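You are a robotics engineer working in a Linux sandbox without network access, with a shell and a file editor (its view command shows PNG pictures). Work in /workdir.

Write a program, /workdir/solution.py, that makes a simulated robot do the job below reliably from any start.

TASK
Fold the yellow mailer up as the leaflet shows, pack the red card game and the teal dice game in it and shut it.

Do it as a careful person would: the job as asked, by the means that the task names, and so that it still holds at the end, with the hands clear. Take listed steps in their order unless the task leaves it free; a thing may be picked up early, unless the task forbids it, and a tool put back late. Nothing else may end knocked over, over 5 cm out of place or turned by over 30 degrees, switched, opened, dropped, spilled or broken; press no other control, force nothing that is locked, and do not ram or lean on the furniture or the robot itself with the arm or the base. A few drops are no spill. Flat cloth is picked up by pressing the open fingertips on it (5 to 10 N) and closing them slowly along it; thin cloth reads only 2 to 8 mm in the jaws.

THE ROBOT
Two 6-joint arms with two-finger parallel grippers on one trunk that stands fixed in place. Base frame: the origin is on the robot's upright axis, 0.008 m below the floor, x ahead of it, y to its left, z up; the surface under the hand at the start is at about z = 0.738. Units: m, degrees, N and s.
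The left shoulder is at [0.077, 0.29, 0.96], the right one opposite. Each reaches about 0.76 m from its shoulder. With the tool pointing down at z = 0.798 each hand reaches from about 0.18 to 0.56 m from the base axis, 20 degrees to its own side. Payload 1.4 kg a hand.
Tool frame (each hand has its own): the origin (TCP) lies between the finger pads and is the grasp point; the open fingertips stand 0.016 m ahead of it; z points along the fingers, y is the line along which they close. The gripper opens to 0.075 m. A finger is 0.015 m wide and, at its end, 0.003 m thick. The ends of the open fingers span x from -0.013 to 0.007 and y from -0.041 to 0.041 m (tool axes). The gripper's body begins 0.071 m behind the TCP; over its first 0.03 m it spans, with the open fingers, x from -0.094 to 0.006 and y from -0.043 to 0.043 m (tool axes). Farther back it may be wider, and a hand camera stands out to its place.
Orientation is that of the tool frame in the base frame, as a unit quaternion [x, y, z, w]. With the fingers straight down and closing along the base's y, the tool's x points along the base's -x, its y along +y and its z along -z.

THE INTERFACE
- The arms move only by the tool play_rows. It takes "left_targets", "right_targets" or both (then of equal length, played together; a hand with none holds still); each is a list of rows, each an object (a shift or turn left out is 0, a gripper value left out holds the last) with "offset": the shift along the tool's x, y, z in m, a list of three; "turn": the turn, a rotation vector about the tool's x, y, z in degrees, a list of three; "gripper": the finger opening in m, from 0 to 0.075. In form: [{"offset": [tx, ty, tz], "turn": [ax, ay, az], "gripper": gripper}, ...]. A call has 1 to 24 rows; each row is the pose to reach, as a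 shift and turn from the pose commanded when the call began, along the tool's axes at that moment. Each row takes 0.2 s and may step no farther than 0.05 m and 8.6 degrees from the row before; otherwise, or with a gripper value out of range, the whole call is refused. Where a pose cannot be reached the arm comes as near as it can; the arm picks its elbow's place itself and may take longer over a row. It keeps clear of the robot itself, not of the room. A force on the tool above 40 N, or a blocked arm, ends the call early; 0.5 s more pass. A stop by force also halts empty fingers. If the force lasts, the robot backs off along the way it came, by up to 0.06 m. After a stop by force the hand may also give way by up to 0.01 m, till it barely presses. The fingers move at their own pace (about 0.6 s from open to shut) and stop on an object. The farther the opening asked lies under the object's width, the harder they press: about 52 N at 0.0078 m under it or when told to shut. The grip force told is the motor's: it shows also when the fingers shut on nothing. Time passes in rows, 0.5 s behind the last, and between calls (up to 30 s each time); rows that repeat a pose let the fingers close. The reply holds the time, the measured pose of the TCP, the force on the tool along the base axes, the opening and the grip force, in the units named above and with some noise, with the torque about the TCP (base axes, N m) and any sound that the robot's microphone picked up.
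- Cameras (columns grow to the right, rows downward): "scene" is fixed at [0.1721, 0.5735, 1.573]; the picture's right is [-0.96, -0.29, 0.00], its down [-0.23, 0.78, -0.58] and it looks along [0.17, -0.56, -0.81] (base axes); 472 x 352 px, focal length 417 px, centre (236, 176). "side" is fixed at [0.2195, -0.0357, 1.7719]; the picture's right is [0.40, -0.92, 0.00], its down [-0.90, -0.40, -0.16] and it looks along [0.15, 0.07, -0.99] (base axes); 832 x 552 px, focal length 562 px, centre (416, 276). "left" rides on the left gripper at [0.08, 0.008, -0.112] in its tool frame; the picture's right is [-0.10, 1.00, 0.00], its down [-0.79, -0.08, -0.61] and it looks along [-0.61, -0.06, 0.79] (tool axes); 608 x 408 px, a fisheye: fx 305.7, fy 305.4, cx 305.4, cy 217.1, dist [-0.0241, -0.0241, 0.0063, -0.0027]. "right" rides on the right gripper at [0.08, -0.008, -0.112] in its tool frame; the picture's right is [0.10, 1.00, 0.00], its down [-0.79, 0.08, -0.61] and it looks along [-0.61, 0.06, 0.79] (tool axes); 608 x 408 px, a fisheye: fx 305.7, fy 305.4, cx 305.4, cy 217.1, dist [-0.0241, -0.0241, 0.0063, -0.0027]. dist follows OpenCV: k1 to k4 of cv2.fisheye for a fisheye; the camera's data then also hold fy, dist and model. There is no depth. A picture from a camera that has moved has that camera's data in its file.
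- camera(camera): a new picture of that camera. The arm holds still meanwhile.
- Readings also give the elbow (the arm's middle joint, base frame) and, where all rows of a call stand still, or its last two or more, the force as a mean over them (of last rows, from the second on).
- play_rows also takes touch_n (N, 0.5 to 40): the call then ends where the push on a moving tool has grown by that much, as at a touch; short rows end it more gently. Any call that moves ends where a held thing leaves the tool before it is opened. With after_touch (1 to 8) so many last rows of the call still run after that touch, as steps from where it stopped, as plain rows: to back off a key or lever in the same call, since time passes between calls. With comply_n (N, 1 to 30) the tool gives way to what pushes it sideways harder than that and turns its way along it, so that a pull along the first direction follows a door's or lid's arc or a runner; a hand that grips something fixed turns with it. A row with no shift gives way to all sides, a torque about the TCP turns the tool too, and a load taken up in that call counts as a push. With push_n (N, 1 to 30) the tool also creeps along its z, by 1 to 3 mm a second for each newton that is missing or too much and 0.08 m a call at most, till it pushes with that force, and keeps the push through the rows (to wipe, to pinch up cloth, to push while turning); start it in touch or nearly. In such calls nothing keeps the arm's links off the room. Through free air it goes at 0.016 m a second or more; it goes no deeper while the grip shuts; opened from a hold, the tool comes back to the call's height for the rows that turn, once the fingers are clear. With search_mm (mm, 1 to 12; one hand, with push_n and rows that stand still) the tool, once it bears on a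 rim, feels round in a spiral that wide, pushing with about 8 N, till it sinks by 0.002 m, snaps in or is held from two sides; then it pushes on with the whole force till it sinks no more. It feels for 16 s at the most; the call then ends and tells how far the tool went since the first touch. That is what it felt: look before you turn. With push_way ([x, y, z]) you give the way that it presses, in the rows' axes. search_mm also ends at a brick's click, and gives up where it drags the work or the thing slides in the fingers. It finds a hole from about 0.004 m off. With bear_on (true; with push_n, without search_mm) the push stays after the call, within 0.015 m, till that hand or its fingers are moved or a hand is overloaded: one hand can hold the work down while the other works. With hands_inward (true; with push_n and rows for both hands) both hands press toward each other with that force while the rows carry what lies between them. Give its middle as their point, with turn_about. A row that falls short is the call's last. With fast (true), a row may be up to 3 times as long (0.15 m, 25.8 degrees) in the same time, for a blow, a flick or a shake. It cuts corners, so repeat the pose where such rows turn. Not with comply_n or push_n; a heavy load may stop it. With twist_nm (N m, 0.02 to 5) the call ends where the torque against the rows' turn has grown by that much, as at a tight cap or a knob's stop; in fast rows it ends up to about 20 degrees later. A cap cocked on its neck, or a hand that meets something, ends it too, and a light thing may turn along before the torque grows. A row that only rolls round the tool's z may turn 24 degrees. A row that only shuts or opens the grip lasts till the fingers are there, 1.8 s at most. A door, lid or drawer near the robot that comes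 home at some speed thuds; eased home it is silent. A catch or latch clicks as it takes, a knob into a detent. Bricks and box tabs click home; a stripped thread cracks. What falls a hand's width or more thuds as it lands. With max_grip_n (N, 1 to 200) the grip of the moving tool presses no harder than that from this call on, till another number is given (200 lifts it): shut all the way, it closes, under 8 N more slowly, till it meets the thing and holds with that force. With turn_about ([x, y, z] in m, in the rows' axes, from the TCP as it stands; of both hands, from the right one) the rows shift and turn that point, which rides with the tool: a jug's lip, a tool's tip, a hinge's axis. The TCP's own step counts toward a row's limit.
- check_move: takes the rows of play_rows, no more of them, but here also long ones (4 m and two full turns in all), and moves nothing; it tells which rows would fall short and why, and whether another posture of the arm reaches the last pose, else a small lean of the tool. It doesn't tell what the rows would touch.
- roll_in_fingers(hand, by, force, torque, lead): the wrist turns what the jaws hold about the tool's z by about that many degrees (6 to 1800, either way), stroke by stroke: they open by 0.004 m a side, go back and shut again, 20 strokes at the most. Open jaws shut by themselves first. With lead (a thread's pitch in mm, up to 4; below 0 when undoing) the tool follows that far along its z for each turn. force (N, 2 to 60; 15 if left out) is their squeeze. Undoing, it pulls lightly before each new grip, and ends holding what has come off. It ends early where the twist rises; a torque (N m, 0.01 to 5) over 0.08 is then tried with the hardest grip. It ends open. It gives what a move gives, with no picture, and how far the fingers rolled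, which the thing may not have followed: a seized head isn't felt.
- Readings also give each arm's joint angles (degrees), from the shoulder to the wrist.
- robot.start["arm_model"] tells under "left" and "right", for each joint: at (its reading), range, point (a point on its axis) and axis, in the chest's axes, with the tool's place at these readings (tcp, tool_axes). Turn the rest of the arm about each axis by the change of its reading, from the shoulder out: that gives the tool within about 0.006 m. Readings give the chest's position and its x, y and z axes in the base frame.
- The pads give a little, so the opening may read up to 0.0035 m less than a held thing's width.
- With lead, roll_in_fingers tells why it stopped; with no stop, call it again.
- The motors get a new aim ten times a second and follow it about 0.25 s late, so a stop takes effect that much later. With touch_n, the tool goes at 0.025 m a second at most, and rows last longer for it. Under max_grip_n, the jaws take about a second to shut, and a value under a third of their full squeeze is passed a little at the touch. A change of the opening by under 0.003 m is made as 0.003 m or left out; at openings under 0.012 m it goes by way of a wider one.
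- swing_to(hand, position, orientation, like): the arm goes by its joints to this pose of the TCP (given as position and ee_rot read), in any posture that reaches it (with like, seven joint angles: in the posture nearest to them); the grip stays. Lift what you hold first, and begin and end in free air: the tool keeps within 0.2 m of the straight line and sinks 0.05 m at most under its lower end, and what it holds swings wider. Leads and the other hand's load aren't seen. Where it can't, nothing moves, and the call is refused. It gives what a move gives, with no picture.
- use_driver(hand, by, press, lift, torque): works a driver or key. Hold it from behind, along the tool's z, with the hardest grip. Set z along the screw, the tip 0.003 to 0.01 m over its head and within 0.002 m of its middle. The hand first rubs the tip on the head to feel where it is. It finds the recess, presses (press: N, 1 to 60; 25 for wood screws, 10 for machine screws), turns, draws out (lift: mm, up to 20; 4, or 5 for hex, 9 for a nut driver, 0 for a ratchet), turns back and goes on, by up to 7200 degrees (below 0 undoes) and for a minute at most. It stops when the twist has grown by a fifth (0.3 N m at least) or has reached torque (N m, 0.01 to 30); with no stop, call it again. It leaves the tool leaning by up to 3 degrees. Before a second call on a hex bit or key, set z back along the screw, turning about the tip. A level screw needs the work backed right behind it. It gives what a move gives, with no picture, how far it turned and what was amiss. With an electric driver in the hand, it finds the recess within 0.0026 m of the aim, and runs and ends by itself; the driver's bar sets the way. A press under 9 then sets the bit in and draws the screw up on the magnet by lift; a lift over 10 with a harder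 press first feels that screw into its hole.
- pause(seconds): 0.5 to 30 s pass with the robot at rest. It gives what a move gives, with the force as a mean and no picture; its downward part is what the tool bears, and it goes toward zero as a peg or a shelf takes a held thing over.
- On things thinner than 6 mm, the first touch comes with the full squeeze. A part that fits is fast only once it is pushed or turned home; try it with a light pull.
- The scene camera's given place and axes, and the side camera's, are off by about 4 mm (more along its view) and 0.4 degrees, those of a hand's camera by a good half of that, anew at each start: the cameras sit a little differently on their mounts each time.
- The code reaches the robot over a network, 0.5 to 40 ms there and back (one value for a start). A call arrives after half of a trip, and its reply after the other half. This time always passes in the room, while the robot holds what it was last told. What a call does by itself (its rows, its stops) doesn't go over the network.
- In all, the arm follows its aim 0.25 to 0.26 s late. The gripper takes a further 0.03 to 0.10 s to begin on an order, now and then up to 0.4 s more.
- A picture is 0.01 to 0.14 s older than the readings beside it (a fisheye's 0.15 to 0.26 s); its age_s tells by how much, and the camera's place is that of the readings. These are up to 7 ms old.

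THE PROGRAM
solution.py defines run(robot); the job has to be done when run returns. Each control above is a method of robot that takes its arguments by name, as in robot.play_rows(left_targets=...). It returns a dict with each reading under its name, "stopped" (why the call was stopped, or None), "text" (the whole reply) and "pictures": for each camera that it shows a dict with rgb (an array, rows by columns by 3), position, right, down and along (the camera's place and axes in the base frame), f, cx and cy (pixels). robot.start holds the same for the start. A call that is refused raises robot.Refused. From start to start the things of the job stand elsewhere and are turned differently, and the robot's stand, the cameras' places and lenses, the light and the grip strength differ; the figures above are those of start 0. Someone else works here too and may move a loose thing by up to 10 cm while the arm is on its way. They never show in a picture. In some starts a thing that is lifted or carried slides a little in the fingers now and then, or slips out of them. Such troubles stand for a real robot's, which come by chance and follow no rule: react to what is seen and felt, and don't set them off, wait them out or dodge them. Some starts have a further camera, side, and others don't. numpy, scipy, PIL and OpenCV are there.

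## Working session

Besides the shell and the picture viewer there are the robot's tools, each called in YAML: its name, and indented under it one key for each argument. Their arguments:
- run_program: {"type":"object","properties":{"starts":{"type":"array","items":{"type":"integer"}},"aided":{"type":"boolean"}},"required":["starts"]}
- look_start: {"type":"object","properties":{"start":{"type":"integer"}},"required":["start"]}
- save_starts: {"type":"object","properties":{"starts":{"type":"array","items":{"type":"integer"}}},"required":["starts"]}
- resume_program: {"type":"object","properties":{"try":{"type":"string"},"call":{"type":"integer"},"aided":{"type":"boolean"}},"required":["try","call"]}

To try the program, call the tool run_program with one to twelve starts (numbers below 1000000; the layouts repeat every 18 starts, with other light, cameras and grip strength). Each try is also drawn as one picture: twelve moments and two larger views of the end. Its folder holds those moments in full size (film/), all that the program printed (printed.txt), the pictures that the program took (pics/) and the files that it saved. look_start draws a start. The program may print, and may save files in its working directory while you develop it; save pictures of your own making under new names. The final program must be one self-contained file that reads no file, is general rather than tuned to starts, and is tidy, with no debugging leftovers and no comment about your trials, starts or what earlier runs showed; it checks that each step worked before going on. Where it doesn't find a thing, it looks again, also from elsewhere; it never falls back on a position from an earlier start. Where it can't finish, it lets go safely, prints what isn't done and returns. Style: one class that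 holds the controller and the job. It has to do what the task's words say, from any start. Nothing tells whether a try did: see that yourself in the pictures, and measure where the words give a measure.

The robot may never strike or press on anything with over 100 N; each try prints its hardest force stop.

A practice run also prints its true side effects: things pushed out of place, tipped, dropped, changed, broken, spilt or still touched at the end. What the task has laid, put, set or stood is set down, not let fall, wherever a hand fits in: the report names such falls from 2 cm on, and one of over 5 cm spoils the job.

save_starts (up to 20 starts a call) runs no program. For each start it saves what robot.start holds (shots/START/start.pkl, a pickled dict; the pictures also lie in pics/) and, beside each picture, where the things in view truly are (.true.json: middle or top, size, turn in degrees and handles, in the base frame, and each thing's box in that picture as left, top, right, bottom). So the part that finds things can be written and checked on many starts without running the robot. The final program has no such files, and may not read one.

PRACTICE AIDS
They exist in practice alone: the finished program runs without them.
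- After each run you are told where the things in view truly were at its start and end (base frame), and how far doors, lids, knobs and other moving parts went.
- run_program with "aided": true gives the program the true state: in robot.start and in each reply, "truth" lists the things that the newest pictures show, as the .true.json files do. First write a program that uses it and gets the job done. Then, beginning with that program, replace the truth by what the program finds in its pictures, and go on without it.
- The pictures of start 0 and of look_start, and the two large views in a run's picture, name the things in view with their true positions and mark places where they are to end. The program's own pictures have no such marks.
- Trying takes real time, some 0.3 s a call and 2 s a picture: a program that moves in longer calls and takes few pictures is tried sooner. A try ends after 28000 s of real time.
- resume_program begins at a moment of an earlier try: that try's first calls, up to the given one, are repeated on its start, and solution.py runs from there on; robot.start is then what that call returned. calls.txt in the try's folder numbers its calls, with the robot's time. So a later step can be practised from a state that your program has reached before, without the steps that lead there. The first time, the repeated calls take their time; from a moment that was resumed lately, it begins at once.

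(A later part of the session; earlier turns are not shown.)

```bash
cd /workdir && cat src/p4_job.py
```

```text
    # ---- The job

    def find_blank(self):
        """Look down on the table from one place after another until the flat blank is found."""
        for side in HAND:
            self.swing(side, at(390, 150, 240, tilt=15, pitch=15, gap=OPEN))
        for ahead, across in ((390, 0), (450, 0), (390, 110), (390, -110)):
            self.state[:4] = 0, 0, TABLE_GUESS, 0
            self.go({side: [at(ahead, 140 + side * across, 230, tilt=15, pitch=15, gap=OPEN)] for side in HAND})
            views = dict(zip(HAND, self.snap(*HAND)))
            self.state = self.search_table(views.values(), self.state)
            sightings = [(side, self.sight_blank(view)) for side, view in views.items()]
            if all(one for _, one in sightings):
                self.fit_arms(sightings)
                return sightings
        raise RuntimeError('the flat mailer was not found')

    def calibrate(self):
        """View the flat blank from several sides to learn where each hand truly is."""
        for _ in range(3):
            sightings, views = self.find_blank(), {side: [] for side in HAND}
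            centre = [np.clip(self.state[0], 310, 390), np.clip(self.state[1], -70, 70), self.state[2]]
            for point in (at(130, 130, 110, 5, 20, 0, OPEN), at(60, 110, 100, 45, 25, -25, OPEN),
                          at(20, 140, 90, 10, 5, 65, OPEN), at(90, 110, 110, 60, 5, 75, OPEN),
                          at(10, 120, 70, 35, 15, 30, OPEN), at(110, 140, 80, 30, 0, -20, OPEN)):
                self.go({side: [waypoint_of(side, self.frame, tool_at(side, pose(origin=centre), point), OPEN)]
                         for side in HAND})
                for side, view in zip(HAND, self.snap(*HAND)):
                    views[side].append(view)
                    sightings.append((side, self.sight_blank(view)))
            sightings = [(side, one) for side, one in sightings if one]
            misfit = self.fit_arms(sightings, [(side, tip) for side in HAND for tip in self.sight_fingers(views[side])])
            if len(sightings) >= 12 and misfit.max() < 4:
                return
        raise RuntimeError('the hands could not be calibrated on the blank')

    def hold(self, side, point=at(25, 20, CARD, 38, 20, 90)):
        """Pin the mailer to the table, by the middle of its floor unless another place is given."""
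        self.pin = standing(point) + pushing(w=-20)
        self.hover({side: self.pin})
        self.land({side: self.pin})

    def park(self, side):
        aside = tool_at(side, pose(origin=[0, self.state[1] / 2, self.state[2]]), at(360, 280, 150, 25, 10, 60))
        self.go({side: [waypoint_of(side, self.frame, aside, OPEN)]}, step=40)

    def nick(self, side, anchor, width, angle):
        """Get a panel off the table: one finger stands on its crease, the other nips its edge and carries it up."""
        def rocked(by):
            return np.r_[turned(anchor, anchor[:3], axis, by)[:8], anchor[8:]]

        axis, lean = Y if anchor[7] > 0 else X, -3.4
        anchor = standing(anchor) + at(0, 0, 0, gap=min(width + 8, OPEN), force=(3, -3 * (anchor[3] > 0), -18))
        self.park(-side)
        self.hover({side: rocked(lean)})
        self.land({side: rocked(lean)})
        propped = difference(*(tool_at(LEFT, np.eye(4), point) for point in (self.where(side), rocked(lean))))[3:] @ axis
        lean += np.clip(propped - 0.8, 0, 2)
        self.go({side: [rocked(lean)]})
        self.play({side: [(self.command[side], width - 4)] * 2}, max_grip_n=15)
        anchor[:2], anchor[6] = self.where(side, anchor[7])[:2], self.read_gap(side)
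        self.gap[side] = anchor[6]
        self.go({side: [rocked(lean)]})
        self.grip(15, side)
        self.go({side: [rocked(angle / 2), rocked(angle)]}, step=5)
        self.wait(2.5)
        self.go({side: [rocked(16)]})
        self.gripping.clear()
        self.go({side: [unloaded(rocked(16)) + at(0, 0, 0, gap=12)]}, max_grip_n=200)
        self.rise(side, height=50)

    def slide(self, goal):
        """Drag the mailer to another place and turn (x, y, yaw), with the fingertips on its side walls."""
        flat = at(25 if self.angle('back') < 60 else 0, 120, CARD, 28, 0, 75, force=-9 * Z)
        presses = {side: standing(flat + at(0, 0, 0, pitch=-side * self.state[3] / 3))
                   for side in HAND if self.angle('outer', side) < 80}
        if presses:
            self.hover(presses)
            self.land(presses)
        for side in HAND.keys() - presses:
            self.hold_rim(side, 9)
        grips = {side: np.r_[self.where(side)[:2], self.target(side)[2:]] for side in HAND}
        self.state[[0, 1, 3]] = goal
        ends = {side: grip + pushing(*2.9 * unit((grip - self.where(side))[:2])) for side, grip in grips.items()}
        for _ in range(4):
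            self.go({side: [np.r_[self.target(side)[:8], end[8:]], end] for side, end in ends.items()}, step=8)
            ways = {side: (grip - self.where(side))[:2] for side, grip in grips.items()}
            if max(map(np.linalg.norm, ways.values())) < 4:
                break
            ends = {side: ends[side] + pushing(*np.clip(0.1 * way, -0.8, 0.8)) for side, way in ways.items()}
        self.go({side: [np.r_[self.where(side)[:2], grip[2:]]] for side, grip in grips.items()})
        self.rise(*HAND, out=14)

    def make_room(self, ahead, *sides):
        """Bring the mailer this far ahead, in reach of both hands and with these sides well clear of the games."""
        def cost(place):
            x, y, yaw = place
            total = ((x - ahead) / 13) ** 2 + (y / 45) ** 2 + ((yaw - y / 12) / 5) ** 2
            for game in self.games.values():
                corners = (carry(game['pose'], CUBE * game['size']) - [x, y, 0]) @ turn(Z, yaw)
                side = LEFT if game['pose'][1, 3] > self.state[1] else RIGHT
                if self.angle('outer', side) < 80:
                    total += (max(SIDE_TIP + (42 if side in sides else 10) - (side * corners[:, 1]).min(), 0) / 6) ** 2
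            return total

        for _ in range(3):
            goal = min(((ahead, y, y / 12) for y in range(-130, 131, 5)), key=cost)
            if cost(self.state[[0, 1, 3]]) < cost(goal) + 1.5:
                return
            self.attempt(self.slide, goal)
            self.look()

    def lift_lid(self, side):
        """With a finger under the wing that has been bent up, raise the lid and the back wall a first time."""
        def under(a):
            deeper = at(0, -10, 0, gap=12) * ramp(a, 8, 30) + at(0, 0, 0, pitch=-18) * ramp(a, 30, 90)
            return swung(fork + deeper + pushing(0, -0.5, 2.2 * ramp(a, 0, 25)), 'back', a, 0.38)

        fork = standing(at(195, 103, 1.5, 57, 20, gap=50, finger=1))
        self.hold(-side, at(16, 30, CARD, 42, np.interp(self.state[0], (260, 360), (6, 20)), 90))
        self.hover({side: fork + at(0, 37, 0)}, 50)
        self.go({side: [fork + at(0, 37, 14), fork + at(0, 35, 1), fork + pushing(v=-1)]}, step=8)
        self.bend(side, under, 0, 90, 36, 22)
        self.go({side: [self.target(side, 1) + at(-12, 65, 16)]}, step=15)
        self.rise(-side)

    def crease_back(self, side):
        """Raise the lid, pinch it and press the back wall far over the floor while the lid leans away."""
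        def under(a, across=80.0):
            radius, tilt, gap = blend(a, {45: (112, 68, 70), 82: (100, 60, 34)})
            force = np.interp(a, (rest, rest + 45), (0, 210)) / radius * Z
            return swung(at(HALF_DEPTH + radius, across, -4 * ramp(-a, -90, -45), tilt, 0, a, gap, 1, force), 'back', a)

        def pinched(a, lean=None, gap=CARD, out=0.0):
            lean = np.interp(a, (90, 108, 163), (90, 102, 96)) if lean is None else lean
            ahead, down = blend(a, {90: (2.5, 6), 115: (3, 11), 135: (2.5, 11), 151: (2, 18), 163: (2, 20)})
            point = at(HALF_DEPTH, 80 + out, 101.5 + 0.58 * out, 60, 0, 90, gap)
            point = swung(swung(swung(point, 'back', -90, 1), 'lid', lean - a, 1), 'back', a, 1)
            return point + at(0, 0, higher, force=(-ahead, 0, -down))

        rest, higher = self.angle('back') + 0.43 * self.angle('lid'), 0.0
        self.hold(-side, at(20, 186, CARD, 38, 0, 90, OPEN))
        self.hover({side: under(rest - 8, 165)})
        self.go({side: [under(rest - 8, 165), under(rest - 8)]}, step=15)
        if not self.bend(side, under, rest - 8, 82, stride=22):
            raise RuntimeError('the back wall would not rise')
        self.go({side: [unloaded(pinched(90, gap=34))]})
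        self.grip(40, side)
        if self.read_gap(side) < 1.2:
            raise RuntimeError('the lid was missed')
        self.go({side: [pinched(90), pinched(102)]}, step=7)
        higher = self.where(side)[2] - pinched(102)[2]
        self.bend(side, pinched, 102, 163, stride=10, dwell=1.5)
        self.go({side: [unloaded(pinched(a, 60 + a / 4)) for a in (150, 135, 120, 108)]}, step=10)
        self.gripping.clear()
        self.go({side: [unloaded(pinched(92, 72, 55, out)) for out in (0, 95)]}, step=12)
        self.rise(-side)

    def crease_front(self, side):
        """Bend the front wall so far over the floor that it springs back to upright."""
        def against(a):
            upright = ramp(a, 15, 85)
            effort = np.interp(a, (rest, rest + 25, 128, 140), (0, 4, 4, 12))
            force = effort * (Z + X * np.tan(np.radians(np.interp(a, (30, 73, 125, 138), (55, 12, 12, 3)))))
            point = swung(at(-123 + 8 * upright, 28, -3 * upright, 45, 12, 90, force=force), 'front', a)
            return point + at(-4, 0, -3) * (1 - upright)

        rest = max(self.angle('front'), 11)
        self.hold(-side, at(38, 34, CARD, 42, 11, 90))
        self.hover({side: against(rest) + at(-14, 0, 0)})
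        self.go({side: [against(rest) + at(-14, 0, 14), against(rest) + at(-10, 0, 0), against(rest)]}, step=10)
        self.bend(side, against, rest, 146, 78, 10, dwell=5)
        self.go({side: [self.target(side) + at(-10, 0, 40)]})
        self.rise(-side)

    def crease_back_ear(self, side):
        """Bend a back ear far in, in two strokes, so that it stays along the floor's edge."""
        def against(a):
            flat = at(78, EAR_HINGE + 46, -5, force=1.5 * ramp(a, rest, rest + 15) * Z)
            return swung(swung(flat, 'back ear', a), 'back', 85) + at(13 * ramp(rest - a, 5, 25) * (rest < 0), 0, 0)

        rest = self.angle('back ear', side)
        self.hold(-side)
        if rest < 40:
            self.stroke(side, lambda a: against(a) + at(0, 0, 0, *blend(a, {-50: (46, 1), 0: (44, -5), 45: (50, -3), 100: (48, 30)})),
                        rest - 25, 105, 50)
            rest = 50
        self.stroke(side, lambda a: against(a) + at(0, 0, 0, np.interp(a, (90, 150), (38, 45)), 22, 90), rest - 20, 170, 70)
        self.square(side, 'back')

    def crease_front_ear(self, side):
        """Bend a front ear far in with one finger, while the other one backs the wall."""
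        def against(a):
            flat = at(-79 - 5 * ramp(a, 20, 80), EAR_HINGE + 45, -3.5, force=1.5 * ramp(a, rest, rest + 15) * Z)
            point = swung(swung(flat, 'front ear', a), 'front', 87)
            gap = max(point[0] + np.interp(a, (100, 140), (80, 69)), 0)
            tilt, pitch = blend(a, {10: (34, 16), 65: (45, 7), 160: (47, 3)})
            return point + at(3 - 6 * ramp(a, 0, 180), 0, 0, tilt, pitch, 90, gap, 1)

        rest = self.angle('front ear', side)
        self.hold(-side)
        self.stroke(side, against, rest - 28, 170, 65)
        self.square(side, 'front')

    def stroke(self, side, path, first, last, back):
        """Reach in from the side, bend a panel along its path, and leave outward and upward."""
        def outside(point, up):
            return unloaded(point) + at(0, 172 - point[1], up)

        entry = outside(path(first), 15) if first > -72 else unloaded(path(first)) + at(0, 0, 55)
        self.hover({side: entry})
        self.go({side: [entry, path(first)]}, step=12)
        self.bend(side, path, first, last, back, 16)
        self.go({side: [outside(self.target(side), 30), outside(self.target(side), 55)]})

    def square(self, side, wall):
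        """Push the front or back wall upright again after the work on its ear has left it leaning out."""
        point = at(-102, 66, -4, 45, 12, 90) if wall == 'front' else at(97, 78, -6, 66, -3)
        if self.angle('outer', -side) < 80:
            self.stroke(side, lambda a: swung(point + pushing(w=1.8 * ramp(a, 70, 88)), wall, a), 52, 94, 68)
        self.rise(-side, height=80)

    def roll_wall(self, side):
        """Bring a side wall up, stroke its inner half down with the fingers astride the wall, and seat its tabs."""
        def astride(height):
            tilt, gap, down = blend(height, {24: (0, 30, 3), 35: (8, 23, 7), 53: (30, 24, 7)})
            return at(-4, HALF_WIDTH + CARD / 2, height, tilt, 26, 0, gap, 1, (0, -3, -down / (1 + sprung)))

        self.hold(-side)
        sprung = self.angle('outer', side) > 35 and self.angle('top', side) + self.angle('inner', side) > 70
        (self.refold_wall if sprung else self.curl_wall)(side)
        self.go({side: [astride(53)]}, step=8)
        self.bend(side, astride, 53, 25, stride=7, dwell=4)
        if self.where(side)[2] > 35:
            raise RuntimeError('a side wall would not roll over')
        self.seat_tabs(side)
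        self.rise(-side, height=80)

    def curl_wall(self, side):
        """Raise a side wall by its edge, ease off, and curl it over the ears by pressing close to its stiff, narrow top."""
        def against(outer, top, inner, place, tilt, pitch, gap, push, pull):
            point = swung(swung(swung(at(-4, place, -3, force=(0, pull, push)), 'inner', inner), 'top', top), 'outer', outer)
            return point + at(0, 0, 0, tilt, pitch, 0, gap, -1)

        def lifted(a):
            return against(*blend(a, {10: (0, 0, 10, 206, 38, 0, 0, 0.5, -0.5), 55: (16, 6, 33, 197, 54, 0, 5, 1.2, -0.9),
                                      132: (86, 8, 38, 190, 42, 18, 31, 1.7, -0.6)}))

        def curled(a):
            return against(*blend(a, {50: (20, 0, 30, 175, 54, 7, 16, 0, 0), 75: (45, 0, 30, 175, 50, 12, 31, 0.3, 0),
                                      132: (86, 8, 38, 175, 37, 20, 31, 2.4, 0), 146: (90, 15, 41, 175, 33, 24, 31, 5, 2),
                                      182: (90, 47, 45, 175, 30, 26, 31, 6, 3)}))

        if self.angle('outer', side) < 35:
            under = standing(np.r_[-4, 205, 1, lifted(10)[3:]])
            self.hover({side: under + at(0, 23, 0)}, 50)
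            self.go({side: [under + at(0, 23, 14), under + at(0, 22, 0), under + pushing(v=-0.5)]}, step=8)
            self.steer(side, map(lifted, (25, 45, 65, 85, 105, 120, 132)))
            self.go({side: [unloaded(lifted(a)) for a in (110, 85, 65)]}, step=15)
        else:
            self.hover({side: curled(50) + at(0, 15, 0)})
        self.go({side: [curled(50)], -side: [self.pin + pushing(v=-3)]}, step=12)
< truncated lines 263-267 >
..., as the tabs only go in after that."""
        def behind(a):
            return swung(at(-15, 143, -3, 58, 12, 0, 50, 1, 3 * ramp(a, rest - 10, 90) * Z), 'outer', a)

        rest, rim = self.angle('outer', side), at(-15, HALF_WIDTH + CARD, 52, 72, 8, 0, 20, 1, -3 * Y)
        self.hover({side: behind(rest - 20)})
        self.go({side: [behind(rest - 20)]}, step=12)
        self.bend(side, behind, rest - 20, 92)
        self.steer(side, [rim + at(0, 0, 0, gap=20), rim])
        self.go({side: [rim + at(0, 0, -7), rim + at(0, 0, -7, force=(0, -2, -26))]}, step=6)
        self.wait(8)
        self.go({side: [rim]}, step=8)

    def seat_tabs(self, side):
        """Pinch the rolled wall flat, then ease the pinch and stroke out and down, so that the tabs drop into their slots."""
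        self.clicks, pinch = 0, at(self.where(side)[0], 90, 19, 0, 24)
        self.go({side: [pinch + at(0, 0, 0, gap=self.gap[side])]})
        for gap in (9.5, 10.6, 9.3, 10.6):
            with contextlib.suppress(RuntimeError):
                self.jaws(gap - 3.2, side)
                self.jaws(gap, side)
                self.go({side: [pinch + at(0, 0, -depth, gap=gap, force=(0, 7.5, -depth)) for depth in (0, 13)],
                         -side: [self.pin + pushing(v=5)]}, step=6)
            self.go({side: [pinch + at(0, 0, -9, gap=gap)], -side: [self.pin]})
            if self.clicks:
                break
            self.go({side: [pinch + at(0, 0, 0, gap=16)]})
        self.jaws(30, side)
        self.go({side: [at(-30, 88, 80, 0, 26, 0, 30), at(-40, 150, 110, 15, 20, 0, 30)]}, step=12)

    def press_tabs(self, side):
        """Press on the top of a wall that stands, until its tabs have clicked home."""
        if self.clicks < 2:
            self.hold_rim(side, 12)
            for _ in range(4):
                if self.clicks < 2:
                    self.go({side: [self.target(side, -1) + pushing(w=-5)]}, step=6)
            self.rise(side, height=25, out=10)

    def pinch(self, side, grasp, lid):
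        """Take a flap of the lid between the pads, and bring the lid to this angle. grasp is for an upright lid."""
        held = turned(grasp, *LID_CREASE, lid)
        entry = np.r_[turned(grasp, *LID_CREASE, self.angle('lid'))[:3], held[3:]]
        self.go({side: [withdrawn(entry, 110, 70), withdrawn(entry, 60, 70)]})
        self.go({side: [withdrawn(entry, 0, 70)]}, step=12)
        self.grip(45, side)
        if self.read_gap(side) < 1.2:
            raise RuntimeError('a flap of the lid was missed')
        self.go({side: [held]}, step=10)
        self.state[FOLD['lid']] = lid

    def let_go(self, side, gap=40.0, distance=70.0):
        self.jaws(gap, side)
        self.go({side: [withdrawn(self.target(side), distance)]}, step=15)

    def crease_wing(self, side):
        """Turn a wing in, then squeeze it almost flat against the lid, so that it springs back to square."""
        def against(a):
            point = turned(at(67, 120, 137, 68, 0, 90, force=-3.5 * ramp(a, 48, 105) * X), *WING_CREASE, a, 0)
            gap = np.interp(a, (95, 130), (78, 69)) - point[0]
            return turned(np.r_[point[:6], max(gap, 26), -1, 0, point[9:]], *LID_CREASE, -4)

        tuck, wing = at(64, 48, 203, 65, 0, 90, CARD, force=-2 * Z), at(64, 96, 133, 60, 0, 90, CARD)
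        rest = self.angle('wing', side)
        self.pinch(-side, tuck + at(0, 0, 0, pitch=2, yaw=4), -4)
        if rest < 42:
            self.pinch(side, turned(wing, *WING_CREASE, rest), -4)
            self.go({side: [turned(turned(wing, *WING_CREASE, a), *LID_CREASE, -4) for a in (45, 70, 90, 108, 85, 62)]})
            self.let_go(side)
        self.go({side: [withdrawn(against(20), 45) - at(30, 0, 0), withdrawn(against(20), 30), against(20)]})
        wipe = [against(a) for a in range(30, 151, 10)]
        self.go({side: wipe, -side: [self.target(-side) + pushing(v=point[9]) for point in wipe]}, step=7)
        self.jaws(10, side)
        self.jaws(OPEN, side)
        free = turned(at(72, 55, 137, 68, 0, 90, OPEN, 1), *LID_CREASE, -4)
        self.go({side: [free, withdrawn(free, 110)]}, step=15)
        self.go({-side: [unloaded(turned(tuck, *LID_CREASE, -15, 0.6))]}, step=10)
        self.let_go(-side)

    def hold_rim(self, side, force=17.0):
        """Pin the tray by the top of a side wall: the lower finger feels for the wall, the upper one presses."""
        rim = at(-15, 88, 71, 72, 8, 0, 20, -1)
        self.go({side: [rim + at(0, 55, 30), rim + at(0, 20, 0)]})
        self.settle(side)
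        self.go({side: [rim, rim + at(0, 0, -7), rim + at(0, 0, -7, force=-force * Z)]}, step=6)

    def crease_tuck(self, side):
        """Turn the tuck flap forward while the lid leans back under it."""
        tuck = at(64, -12, 203, 55, 0, 90, CARD)
        self.hold_rim(-side)
        self.pinch(side, tuck, 0)
        self.go({side: [turned(turned(tuck, *TUCK_CREASE, a), *LID_CREASE, lid)
                        for a, lid in ((30, -6), (60, -18), (85, -28), (105, -38), (128, -48), (100, -36), (76, -22))]})
        self.let_go(side)
        self.rise(-side, height=25, out=10)

    def shut_lid(self, side):
        """Draw the lid down by its tuck, pinch that in with the fingers astride its crease, and press the lid home."""
        def on_lid(lid, press):
            return turned(at(HALF_DEPTH + 2, -38, HEIGHT + 83, 25, 0, 90, 0, 1, -press * X), *LID_CREASE, lid, 0)

        def on_tuck(lid, tuck, astride=False):
            normal = (40 * ramp(tuck, rest - 2, rest + 4) + 2.5 * max(tuck - rest, 0)) / 32
            lever, across = polar(LID_LENGTH, tuck)
            torque = 190 * ramp(lid, start - 10, start + 45) * (normal > 0) - normal * (32 + lever)
            point = at(HALF_DEPTH + 2, -38, HEIGHT + LID_LENGTH + 36 - 4 * ramp(lid, 0, 45),
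                       force=(-normal, 0, 0 if astride else torque / across))
            point = turned(turned(point, *TUCK_CREASE, tuck, 0), *LID_CREASE, lid, 0)
            if not astride:
                return point + at(0, 0, 0, *blend(lid, {0: (42, 22), 25: (34, 22), 55: (25, 5)}), 90, 58, -1)
            other = on_lid(lid, max(torque, 0) / 83)
            span, _, climb = (other - point)[:3] / [1, 1, np.cos(np.radians(25))]
            return point + at(0, 0, 0, 25, np.degrees(np.arctan2(climb, span)), 90, np.hypot(span, climb), -1, other[8:])

        rest, start = self.angle('tuck'), self.angle('lid')
        self.hold_rim(-side)
        above = on_tuck(start, rest - 30)
        self.go({side: [above + at(-20, 150, 30), above + at(0, 0, 25), above]})
        self.settle(side, within=2)
        course = [on_tuck(start, rest)] + [on_tuck(lid, rest + 20) for lid in np.arange(54, start + 2, -8)[::-1]]
        course += [on_tuck(*angles, True) for angles in ((55, 92), (55, 102), (56, 112), (58, 120), (62, 122), (66, 122), (70, 120))]
        if not self.steer(side, course):
            raise RuntimeError('the tuck could not be steered in')
        for lid, press, pitch, gap in ((72, 3.5, 10, 52), (80, 4.5, 0, OPEN), (90, 5, 0, OPEN), (90, 13, 0, OPEN)):
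            self.go({side: [on_lid(lid, press) + at(0, 0, 0, pitch=pitch, gap=gap)]}, step=6)
        self.rise(side, height=110)
        self.rise(-side, out=10)

    def grasp_for(self, side, game):
        """The waypoint at which a hand takes a game across its narrow way, with its wrist least twisted."""
        options = []
        for half in (0, 180):
            lying = game['pose'] @ pose(turn(Z, half))
            options.append(tool_at(side, lying, at(0, 0, max(5 - game['size'][2] / 2, game['size'][2] / 2 - 19), pitch=28)))
        return waypoint_of(side, self.frame, min(options, key=lambda tool: abs(arm_joints(side, tool)[5] + 10)), OPEN)

    def approach(self, side, colour):
        """Hover over a game until it is seen clearly and has stayed in place; a poor view is tried again at a slant."""
        game, slant = self.games[colour], 0
        for _ in range(4):
            self.hover({side: self.grasp_for(side, game) + at(0, 0, 0, slant, -slant)}, 70 + game['size'][2])
            seen = self.sight_game(*self.snap(side), colour)
            if not seen or (seen['misfit'] > 3.5 and not slant):
                slant = 18
            elif np.linalg.norm(seen['pose'][:3, 3] - game['pose'][:3, 3]) < 8:
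                return seen
            else:
                game = seen
        raise RuntimeError('a game is no longer where it was')

    def pack(self, colour):
        """Take a game and set it down in its half of the tray."""
        self.find_games(colour)
        side = LEFT if self.games[colour]['pose'][1, 3] > self.state[1] else RIGHT
        taken = [carry(np.linalg.inv(self.frame), self.games[other]['pose'][:3, 3])[1] for other in self.packed - {colour}]
        half = -np.sign(taken[0]) if taken else side
        self.park(-side)
        game = self.approach(side, colour)
        grasp = self.grasp_for(side, game)
        self.go({side: [grasp + at(0, 0, 35)]}, step=15)
        self.settle(side, within=2)
        self.go({side: [grasp]}, step=8)
        if self.where(side)[2] > grasp[2] + 9:
            raise RuntimeError('the fingers came down on a game')
        self.grip(14, side)
        grasp[6] = self.read_gap(side)
        bed = at(4, 33 * half * side, grasp[2] + CARD, 0, 28, 0, grasp[6])
        beside = np.r_[-15, np.clip(grasp[1], bed[1], 190), bed[2] + 75, (grasp[3:] + 2 * bed[3:]) / 3]
        for point in (grasp + at(0, 0, 78), beside, bed + at(-4, 0, 75), bed + at(-4, 0, 40), bed + at(0, 0, 6)):
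            if abs(self.read_gap(side) - game['size'][1]) > 7:
                raise RuntimeError('a game is not in the fingers')
            self.go({side: [point]}, step=12)
            self.settle(side, within=3)
        self.go({side: [bed, bed + pushing(w=-3), bed]}, step=5)
        self.jaws(bed[6] + 11, side)
        self.rise(side, height=85)

    def check_games(self, newest):
        """Look into the tray, and note which games lie flat in it, clear of the wings' and the tuck's way."""
        wanted, self.packed = self.packed | {newest}, set()
        for side, ahead in ((self.near, -90), (-self.near, -60)):
            if self.packed == wanted:
                break
            self.park(-side)
            view, = self.take_views({side: carry(self.frame, [(ahead, 35 * side, 265), (5, 0, 20)])})
            self.park(side)
            for colour in wanted - self.packed:
                game = self.sight_game(view, colour)
                if game:
                    self.games[colour] = game
                    corners = carry(game['pose'], CUBE * game['size'])
                    if game['size'][2] < HEIGHT - CARD and self.in_tray(corners - 6 * self.frame[:3, 0], 4):
                        self.packed.add(colour)

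    def insist(self, what, done, action, expected):
        """Do a step and look at what came of it, until done(tries so far) is true."""
        for tries in range(6):
            if done(tries):
                return
            self.attempt(action)
            self.look(expected)
            if what in GAMES:
                self.check_games(what)
        if not done(6):
            raise RuntimeError(f'no success with {what}')

    def fold(self, least, expected, action, *arguments):
        """Repeat an action until the first of the expected folds has reached the least angle, or nearly so after many tries."""
        name = next(iter(expected))
        self.insist(name, lambda tries: self.state[FOLD[name]] >= least - 4 * ramp(tries, 1, 3),
                    lambda: action(*arguments), expected)

    def raise_ends(self):
        """Raise the front and back walls.

        The flat blank reaches from the table's edge almost to the leaflet. So it is pushed farther back only once
        its lid is up, and its front edge is nipped well inside or beyond the table's edge.
        """
        start = self.state[0]
        self.ahead = max(385, start - 52)
        if start > 415:
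            self.make_room(self.ahead, *HAND)
        side = LEFT if carry(self.frame, [230, 0, 0])[1] > 0 else RIGHT
        self.fold(12, {('wing', side): 17}, self.nick, side, at(197, 75, CARD, pitch=36, finger=-1), 57, 42)
        self.fold(24, {'back': 33, 'lid': 0, ('wing', side): 19}, self.lift_lid, side)
        self.make_room(max(392, start + 45) if start < 415 else min(self.ahead, start - 32), *HAND)
        near = self.near
        self.fold(11, {'front': 17}, self.nick, near, at(-56, 50, CARD, 24, 0, 90, finger=1), 67, 44)
        self.make_room(self.ahead, *HAND)
        self.fold(85, {'front': 88, ('front ear', LEFT): -19, ('front ear', RIGHT): -19}, self.crease_front, -near)
        ears = [FOLD['front ear', side] for side in HAND]
        self.state[ears] = self.state[ears].min()  # both splay alike, and one that is seen edge-on reads too straight
        self.fold(85, {'back': 86, 'lid': -26, ('back ear', LEFT): -37, ('back ear', RIGHT): -37, ('wing', near): 7},
                  self.crease_back, near)

    def raise_sides(self):
        for side in HAND:
            self.fold(12, {('inner', side): 18}, self.nick, side, at(-10, 149, CARD, pitch=17, finger=-1), 66, 44)
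        near = self.near
        for side in (-near, near):
            self.make_room(self.ahead, side)
            self.fold(76, {('back ear', side): 87, 'back': 88, 'lid': -26}, self.crease_back_ear, side)
            self.fold(76, {('front ear', side): 87, 'front': 88}, self.crease_front_ear, side)
            self.fold(80, {(name, side): LATCHED[name] for name in ('outer', 'top', 'inner')}, self.roll_wall, side)
            self.attempt(self.press_tabs, side)

    def pack_games(self):
        self.make_room(self.ahead)
        for colour in 2 * list(GAMES):  # the second round puts right a game that the other one has shifted
            self.insist(colour, lambda _: colour in self.packed, lambda: self.pack(colour), {})

    def close(self):
        for side in HAND:
            self.fold(76, {('wing', side): 88, 'lid': -18, 'tuck': 6}, self.crease_wing, side)
        near = self.near
        self.fold(45, {'tuck': 62, 'lid': -20}, self.crease_tuck, near)
        self.fold(80, {'lid': 90, 'tuck': 90}, self.shut_lid, near)

    def survey(self):
        self.calibrate()
        self.find_games(*GAMES)
        self.look()

    def run(self):
        steps = {'finding the things': self.survey, 'raising the front and back walls': self.raise_ends,
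                 'rolling the side walls': self.raise_sides, 'packing the games': self.pack_games, 'shutting the lid': self.close}
        for done, step in enumerate(steps.values()):
            try:
                step()
            except (RuntimeError, self.robot.Refused) as trouble:
                self.back_off()
                print(f'Gave up: {trouble}. Not done: {", ".join(list(steps)[done:])}.')
                return
        print('The mailer is folded, packed and shut.')
```

View /workdir/runs/093_start46/pics/220_scene.png

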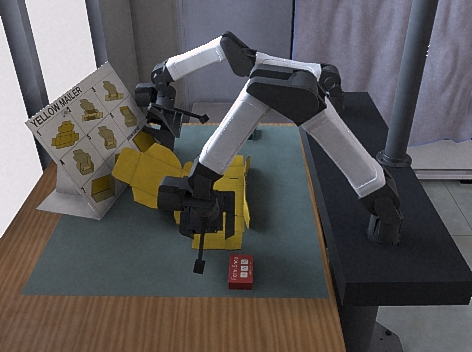

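View /workdir/runs/093_start46/pics/221_side.png

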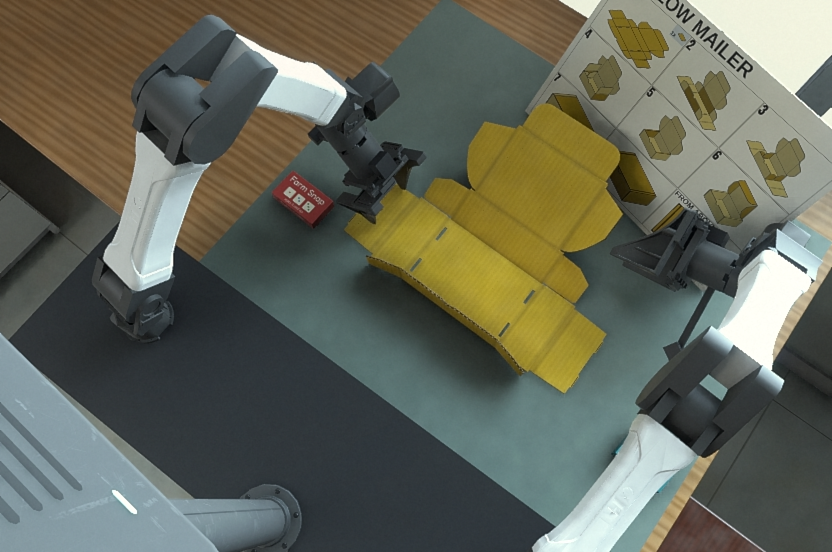

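```bash
cd /workdir && python -c "
from PIL import Image
a=Image.open('runs/093_start46/pics/221_side.png').crop((580,130,832,420)).resize((756,870),Image.LANCZOS)
b=Image.open('runs/093_start46/pics/220_scene.png').crop((80,20,260,190)).resize((921,870),Image.LANCZOS)
c=Image.new('RGB',(756+921,870)); c.paste(a,(0,0)); c.paste(b,(756,0)); c.save('v/z.png')"; cat runs/093_start46/printed.txt | tail -20; tail -12 runs/093_start46/calls.txt | cut -c1-400
```

```text
stopped in row 6 (right hand): the arm was blocked; the commanded pose is now the measured one ['the right forearm leant on something, up to 10 N'] [-3.6, 74.6, 0.0, 42.7, 62.2, 22.8, -26.7] [0.334, -0.317, 1.03] [0.2, 0.5, -0.2]
178 252.4 s pause
179 252.4 s camera
180 252.5 s camera
181 255.1 s play_rows
182 256.0 s play_rows
183 257.3 s play_rows
184 259.2 s play_rows
185 262.4 s play_rows
186 263.9 s play_rows
187 263.9 s camera
188 264.0 s camera
189 264.0 s camera
```

View /workdir/v/z.png

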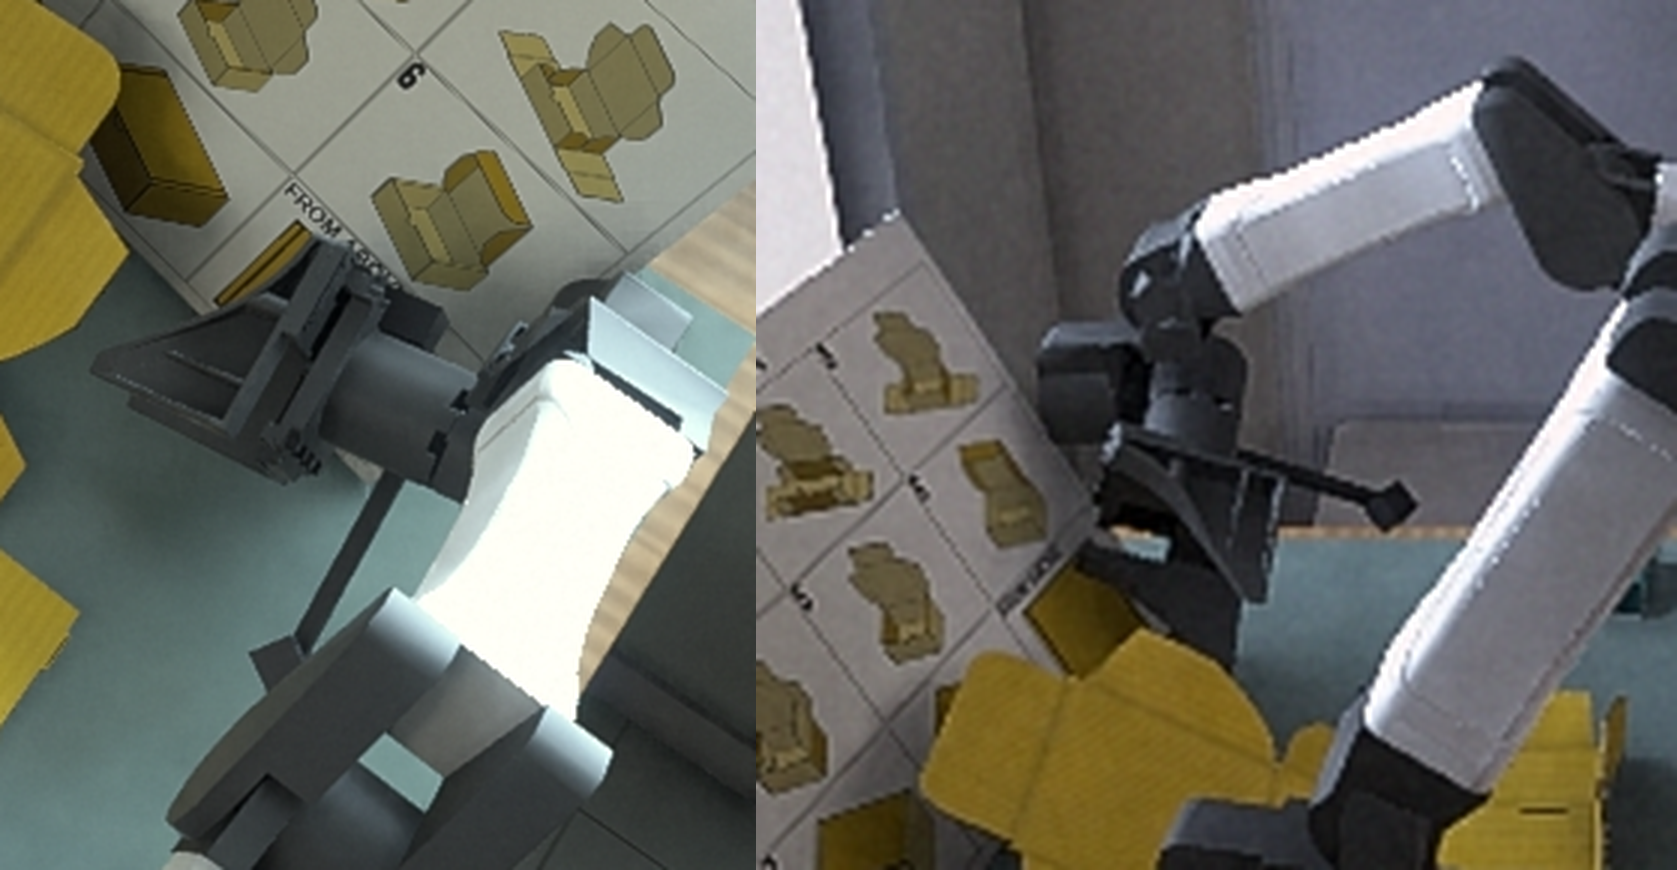

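```bash
cd /workdir && cat src/p1_head.py
```

```text
"""Fold a roll-end mailer from its flat blank, pack two games into it and shut it.

Lengths are in mm and angles in degrees. The mailer's frame sits on the table under the middle of
its floor: u runs toward the lid, v to the left, w up. A waypoint of a hand is written for the left
hand and mirrored for the right one, so that positive v always means the hand's own side.
"""
import contextlib
import re

import cv2
import numpy as np
from scipy.ndimage import map_coordinates
from scipy.optimize import least_squares
from scipy.spatial.transform import Rotation

X, Y, Z = np.eye(3)
LEFT, RIGHT = 1, -1
HAND = {LEFT: 'left', RIGHT: 'right'}
DOWN = np.diag([-1.0, 1.0, -1.0])
FINGERTIP = 16.0
OPEN = 75.0
JOINT_RANGE = np.array([[-148, -88, 2, -88, 2, -118], [173, 118, 175, 88, 178, 118]], float)
JOINT_LAG = np.array([0.25, 0.82, 0.47, 0.44, 0.53, 0.43])
JOINT_STIFFNESS = np.array([72, 72, 72, 10, 12, 12.0])  # N m per radian
FLEX = 0.09  # how much the links bend, unseen, for each degree that a joint gives way
TABLE_GUESS = 730.0
TRUNK_FRONT = 155.0  # what lies nearer than this is hidden under the robot's own body

# Errors of an arm: six joint offsets, shift of its base, sag of shoulder and wrist, seat of its camera.
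ARM_ERROR = np.r_[np.zeros(9), 1.2, 8.5, np.zeros(6)]
ARM_SPREAD = np.r_[1.5, 1.5, 1.5, 3, 3, 3, 12, 6, 6, 1.0, 3.0, 3, 3, 3, 0.3, 0.3, 0.3]
VIEW_SLACK = np.r_[1.5, 1.5, 1.5, 0.3, 0.3, 0.3]  # what is left of them in a hand camera's pose after calibration

GAMES = {'red': (88.0, 52.0, 22.0), 'teal': (80.0, 50.0, 24.0)}
CUBE = np.array([(x, y, z) for x in (-0.5, 0.5) for y in (-0.5, 0.5) for z in (-0.5, 0.5)])
CARD = 3.0
HALF_DEPTH, HALF_WIDTH, HEIGHT = 64.0, 93.5, 60.5
EAR_HINGE, EAR_TIP, SIDE_TIP, WING_HINGE, LID_LENGTH = 90.0, 148.5, 215.0, 82.0, 125.5
LATCHED = {'outer': 90, 'top': 82, 'inner': 98, 'front ear': 90, 'back ear': 90}
# A point and the axis of each crease of the lid, when that stands upright on the finished tray.
LID_CREASE = np.array([HALF_DEPTH, 0, HEIGHT]), -Y
WING_CREASE = np.array([HALF_DEPTH, WING_HINGE, 0]), Z
TUCK_CREASE = np.array([HALF_DEPTH, 0, HEIGHT + LID_LENGTH]), -Y


def both_sides(half):
    return half + [(u, -v) for u, v in reversed(half)]


def blank_panels():
    """Each panel of the flat blank: its parent, a point of its crease, the way it extends, its outline."""
    panels = {
        'floor': (None, (0, 0), (1, 0), both_sides([(-64, 93.5), (64, 93.5)])),
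        'front': ('floor', (-64, 0), (-1, 0), both_sides([(-64, 90), (-123, 90), (-123, 10), (-114, 4)])),
        'back': ('floor', (64, 0), (1, 0), both_sides([(64, 90), (123.5, 90)])),
        'lid': ('back', (123.5, 0), (1, 0), both_sides([(123.5, 82), (249, 82)])),
        'tuck': ('lid', (249, 0), (1, 0), both_sides([(249, 78), (281, 78), (295, 72), (301, 58)])),
    }
    ear = [(67, 90), (67, 144), (71, 148.5), (106, 148.5), (119, 123), (121, 90)]
    tab = [(62, 159), (59.5, 215), (46, 215), (45, 218), (23, 218), (22, 215)]
    wing = [(126, 82), (128, 92), (133, 101), (142, 110), (156, 120), (178, 131.5), (225, 131.5), (241.5, 82)]
    for side in HAND:
        for name, parent, crease, outline in (
                ('outer', 'floor', 93.5, [(-66, 93.5), (66, 93.5), (66, 152.5), (-66, 152.5)]),
                ('top', ('outer', side), 152.5, [(-62, 152.5), (62, 152.5), (62, 159), (-62, 159)]),
                ('inner', ('top', side), 159, tab + [(-u, v) for u, v in reversed(tab)]),
                ('front ear', 'front', 90, [(-u, v) for u, v in ear]),
                ('back ear', 'back', 90, ear),
                ('wing', 'lid', 82, wing)):
            panels[name, side] = (parent, (0, side * crease), (0, side), [(u, side * v) for u, v in outline])
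    return panels


PANELS = blank_panels()
NAMES = list(PANELS)
# The mailer's state is x, y, table height, yaw and then the fold angle of each panel; FOLD indexes these.
FOLD = {name: 3 + i for i, name in enumerate(NAMES) if i}


def blank_chart():
    """Which panel lies at each half millimetre of the flat blank (-1 for none)."""
    chart = np.full((1280, 1280), -1, np.int32)
    for i, (_, _, _, outline) in enumerate(PANELS.values()):
        cv2.fillPoly(chart, [np.round(np.array(outline)[:, ::-1] * 2 + 640).astype(np.int32)], i)
    return chart


def blank_rims(spacing=5.0):
    """Samples along the rims of all panels: panel number, place and outward direction in the flat blank."""
    samples = []
    for i, (_, _, _, outline) in enumerate(PANELS.values()):
        corners = np.c_[outline, np.full(len(outline), CARD / 2)]
        following = np.roll(corners, -1, 0)
        winding = np.sign(np.cross(corners, following)[:, 2].sum())
        for a, b in zip(corners, following):
            count = int(np.linalg.norm(b - a) / spacing)
            outward = winding * np.cross(unit(b - a), Z)
            samples += [(i, a + (b - a) * (k + 0.5) / count, outward) for k in range(count)]
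    return [np.array(column) for column in zip(*samples)]


def hangs_on(name, crease):
    return name == crease or (name is not None and hangs_on(PANELS[name][0], crease))


def unit(vector):
    return vector / (np.linalg.norm(vector, axis=-1, keepdims=True) + 1e-12)


def turn(axis, angle=1.0):
    return cv2.Rodrigues(np.radians(angle) * np.asarray(axis, float))[0]


def pose(axes=np.eye(3), origin=(0, 0, 0)):
    matrix = np.eye(4)
    matrix[:3, :3], matrix[:3, 3] = axes, origin
    return matrix


def carry(matrix, points):
    return np.asarray(points, float) @ matrix[:3, :3].T + matrix[:3, 3]


def nudged(matrix, change):
    """The pose shifted by change[:3] and turned about its own origin by change[3:], along the base axes."""
    return pose(turn(change[3:]) @ matrix[:3, :3], matrix[:3, 3] + change[:3])


def difference(a, b):
    return np.r_[a[:3, 3] - b[:3, 3], Rotation.from_matrix(a[:3, :3] @ b[:3, :3].T).as_rotvec(degrees=True)]


def polar(radius, angle):
    return radius * np.cos(np.radians(angle)), radius * np.sin(np.radians(angle))


CHART = blank_chart()
RIM_PANEL, RIM_PLACE, RIM_OUTWARD = blank_rims()
MOVED_BY = np.array([[hangs_on(name, crease) for crease in NAMES] for name in NAMES])


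def mailer_frame(state):
    return pose(turn(Z, state[3]), state[:3])


def panel_poses(state):
    """The pose that takes each panel from the flat blank to the base frame, and its crease's point and axis."""
    poses, pivots, axes = [mailer_frame(state)], [state[:3]], [Z]
    for name in NAMES[1:]:
        parent, point, way, _ = PANELS[name]
        above, pivot, axis = poses[NAMES.index(parent)], np.r_[point, CARD / 2], np.r_[way[1], -way[0], 0]
        bend = turn(axis, state[FOLD[name]])
        poses.append(above @ pose(bend, pivot - bend @ pivot))
        pivots.append(carry(above, pivot))
        axes.append(above[:3, :3] @ axis)
    return np.array(poses), np.array(pivots), np.array(axes)


def first_hit(poses, eye, rays):
    """For each ray from the eye, the nearest panel that it meets (-1 for none) and how far away."""
    start = np.einsum('pji,pj->pi', poses[:, :3, :3], eye - poses[:, :3, 3])[:, None]
    way = rays @ poses[:, :3, :3]
    reach = (CARD / 2 - start[..., 2]) / (way[..., 2] + 1e-12)
    cell = np.clip((start[..., :2] + reach[..., None] * way[..., :2]) * 2 + 640.5, 0, 1279).astype(int)
    met = (CHART[cell[..., 0], cell[..., 1]] == np.arange(len(poses))[:, None]) & (reach > 0)
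    reach = np.where(met, reach, 1e6)
    return np.where(met.any(0), reach.argmin(0), -1), reach.min(0)


def arm_chain(side, joints):
    """The tool's pose at these joint angles, and the places of shoulder, elbow and both wrist joints."""
    axes = turn(Z, -side * joints[0])
    places = [np.array([60.0, 300.0 * side, 960.0]) + axes @ [20, 0, 0]]
    for angle, link in ((joints[1], [0, 0, 264]), (joints[2] - 90, [245, 0, 60]), (joints[3], [74, 0, 0])):
        axes = axes @ turn(Y, angle)
        places.append(places[-1] + axes @ link)
    axes = axes @ turn(Z, side * (joints[4] - 90)) @ turn(X, -side * joints[5]) @ turn(Y, 90)
    return pose(axes, places[-1] + axes @ [44, 0, 166.4]), places


def arm_joints(side, tool):
    """The joint angles that put the tool at this pose, whatever their ranges."""
    axes = tool[:3, :3]
    wrist = carry(tool, [-44, 0, -166.4]) - [60, 300 * side, 960]
    heading = np.degrees(np.arctan2(wrist[1], wrist[0]))
    plane = turn(Z, heading)
    along = plane.T @ axes[:, 2]
    yaw, pitch = np.degrees([np.arcsin(np.clip(along[1], -1, 1)), np.arctan2(-along[2], along[0])])
    hand = plane @ turn(Y, pitch)
    rest = (hand @ turn(Z, yaw)).T @ axes @ turn(Y, -90)
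    out, _, up = plane.T @ (wrist - hand @ [74, 0, 0]) - [20, 0, 0]
    upper, fore, span = 264.0, np.hypot(245, 60), np.hypot(out, up)
    lift = np.arccos(np.clip((upper ** 2 + span ** 2 - fore ** 2) / (2 * upper * span), -1, 1))
    bend = np.arccos(np.clip((upper ** 2 + fore ** 2 - span ** 2) / (2 * upper * fore), -1, 1))
    shoulder = 90 - np.degrees(np.arctan2(up, out) + lift)
    elbow = 180 - np.degrees(bend - np.arctan2(60, 245))
    roll = np.degrees(np.arctan2(rest[2, 1], rest[1, 1]))
    return np.array([-side * heading, shoulder, elbow, pitch - shoulder - elbow + 90, 90 + side * yaw, -side * roll])


def joint_errors(joints, error):
    """How far each joint truly stands beyond its reading: an offset, and sag under the hand's weight."""
    upper, fore, hand = np.radians(np.cumsum(joints[1:4]) - [0, 90, 90])
    overhang = (0.074 + 0.03 * np.sin(np.radians(joints[4]))) * np.cos(hand)
    stretch = 0.264 * np.sin(upper) + 0.25 * np.cos(fore) + overhang
    return error[:6] + [0, error[9] * (stretch - 0.35), 0, error[10] * (overhang - 0.05), 0, 0]


def true_tool(side, joints, error):
    return pose(origin=error[6:9]) @ arm_chain(side, joints + joint_errors(joints, error))[0]


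def joints_for(side, tool, error):
    """The readings at which the tool truly has this pose."""
    true = arm_joints(side, pose(origin=-error[6:9]) @ tool)
    return true - joint_errors(true - error[:6], error)


def joints_in_range(side, tool, error, tip):
    """Joint readings for this pose of the tool; where it is out of reach, only the point tip keeps its place."""
    low, high = JOINT_RANGE[0] + [2, 2, 28, 4, 3, 2], JOINT_RANGE[1] - [2, 2, 2, 4, 2, 2]
    joints = joints_for(side, tool, error)
    for _ in range(6 * np.any((joints < low) | (joints > high))):
        joints = np.clip(joints, low, high)
        moves = levers(side, joints, tip) * ((joints > low) & (joints < high))[:, None]
        missing = (carry(tool, tip) - carry(true_tool(side, joints, error), tip)) / 1000
        joints += np.degrees(moves @ np.linalg.solve(moves.T @ moves + 0.03 ** 2 * np.eye(3), missing))
    return np.clip(joints, low, high)


def levers(side, joints, tip):
    """How far a point of the tool moves (m) for a radian of each joint."""
    tips = [carry(arm_chain(side, joints + step)[0], tip) for step in np.eye(7, 6) * 0.01]
    return np.degrees(np.array(tips[:6]) - tips[6]) / 10


def hand_parts(side, gap):
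    """The corners of the convex parts of a hand in its tool frame: fingers, rail, motor and camera."""
    def block(xs, ys, zs):
        return np.array([(x, y, z) for x in xs for y in ys for z in zs], float)

    levels = ((16, -5, 3), (-6, -27, 6.5), (-45, -92, 20), (-58, -92, 22))
    parts = [np.vstack([block((6, back), (jaw * gap / 2, jaw * (gap / 2 + thick)), [z]) for z, back, thick in pair])
             for jaw in (1, -1) for pair in zip(levels, levels[1:])]
    return parts + [block((-94, 6), (-43, 43), (-58, -80)), block((-72, -16), (-28, 28), (-80, -195)),
                    block((64, 98), (side * 7 - 17, side * 7 + 17), (-104, -136))]


def project(view, points):
    """The pixels (column, row) at which a camera sees these points of the base frame."""
    lens = view['lens']
    x, y, z = np.moveaxis((points - view['pose'][:3, 3]) @ view['pose'][:3, :3], -1, 0)
    if lens.get('model') == 'fisheye':
        radius = np.hypot(x, y) + 1e-9
        angle = np.minimum(np.arctan2(radius, z), 1.5)
        scale = angle * np.polyval(np.r_[np.asarray(lens['dist'])[::-1], 1], angle ** 2) / radius
    else:
        scale = 1 / np.maximum(z, 1.0)
    return np.stack([lens['cx'] + lens['f'] * scale * x, lens['cy'] + lens.get('fy', lens['f']) * scale * y], -1)


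def sample(image, pixels, outside=0.0):
    return map_coordinates(image, [pixels[..., 1], pixels[..., 0]], order=1, cval=outside)


def ramp(value, low, high):
    return np.clip((value - low) / (high - low), 0, 1)


def blend(value, table):
    """Interpolate between the rows of a table that is keyed by value."""
    return np.array([np.interp(value, list(table), column) for column in zip(*table.values())])


def at(u, v, w, tilt=0.0, pitch=0.0, yaw=0.0, gap=0.0, finger=0.0, force=(0, 0, 0)):
    """A waypoint: where a fingertip is in the mailer's frame, how the hand is held and what it pushes with (N).

    tilt leans the hand out to its own side, pitch leans it back toward the robot, and yaw swings its
    camera from the robot's side outward. finger picks the pad that is meant: +1 the outer one (the far
    one at yaw 90), -1 the other one, 0 the middle between them.
    """
    return np.array([u, v, w, tilt, pitch, yaw, gap, finger, *force], float)


def pushing(u=0.0, v=0.0, w=0.0):
    return at(0, 0, 0, force=(u, v, w))


def unloaded(point):
    return np.r_[point[:8], 0, 0, 0]


def fingertip(side, gap, finger):
    return [0, side * finger * gap / 2, FINGERTIP]


def tool_at(side, frame, point):
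    u, v, w, tilt, pitch, yaw, gap, finger = point[:8]
    axes = turn(X, -side * tilt) @ turn(Y, -pitch) @ turn(Z, -side * yaw) @ DOWN
    return frame @ pose(axes, [u, side * v, w] - axes @ fingertip(side, gap, finger))


def standing(point):
    """The waypoint raised so that its height is that of the fingertips' lowest corner."""
    corners = carry(tool_at(LEFT, np.eye(4), point), np.vstack(hand_parts(LEFT, point[6])[:6]))
    return point + at(0, 0, point[2] - corners[:, 2].min())


def waypoint_of(side, frame, tool, gap, finger=0.0, force=(0, 0, 0)):
    local = np.linalg.inv(frame) @ tool
    u, v, w = carry(local, fingertip(side, gap, finger))
    tilt, pitch, yaw = Rotation.from_matrix(local[:3, :3] @ DOWN).as_euler('XYZ', degrees=True)
    return at(u, side * v, w, -side * tilt, -pitch, -side * yaw, gap, finger, force)


def turned(point, pivot, axis, angle, share=1.0):
    """A waypoint and its force carried round an axis; the hand turns along by this share of the angle."""
    bend = turn(axis, angle)
    axes = turn(axis, share * angle) @ tool_at(LEFT, np.eye(4), point)[:3, :3]
    held = waypoint_of(LEFT, np.eye(4), pose(axes), 0)[3:6]
    return np.r_[pivot + bend @ (point[:3] - pivot), held, point[6:8], bend @ point[8:]]


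def swung(point, crease, angle, share=0.0):
    """A waypoint carried round a crease of the flat blank."""
    _, place, way, _ = PANELS[crease if crease in PANELS else (crease, LEFT)]
    return turned(point, np.r_[place, CARD / 2], [way[1], -way[0], 0], angle, share)


def withdrawn(point, distance, gap=None):
    """The waypoint drawn back along the fingers, without its force."""
    back = unloaded(point) - at(*distance * tool_at(LEFT, np.eye(4), point)[:3, 2])
    return back if gap is None else np.r_[back[:6], gap, back[7:]]


def viewpoint(eye, subject):
    """The waypoint that puts a hand's camera at eye, with the subject just above the open fingers."""
    u, v, w = np.subtract(subject, eye)
    axes = turn(Z, np.degrees(np.arctan2(v, u))) @ turn(Y, 22 - np.degrees(np.arctan2(np.hypot(u, v), -w))) @ DOWN
    return waypoint_of(LEFT, np.eye(4), pose(axes, eye - axes @ [80, 7, -112]), OPEN)
```

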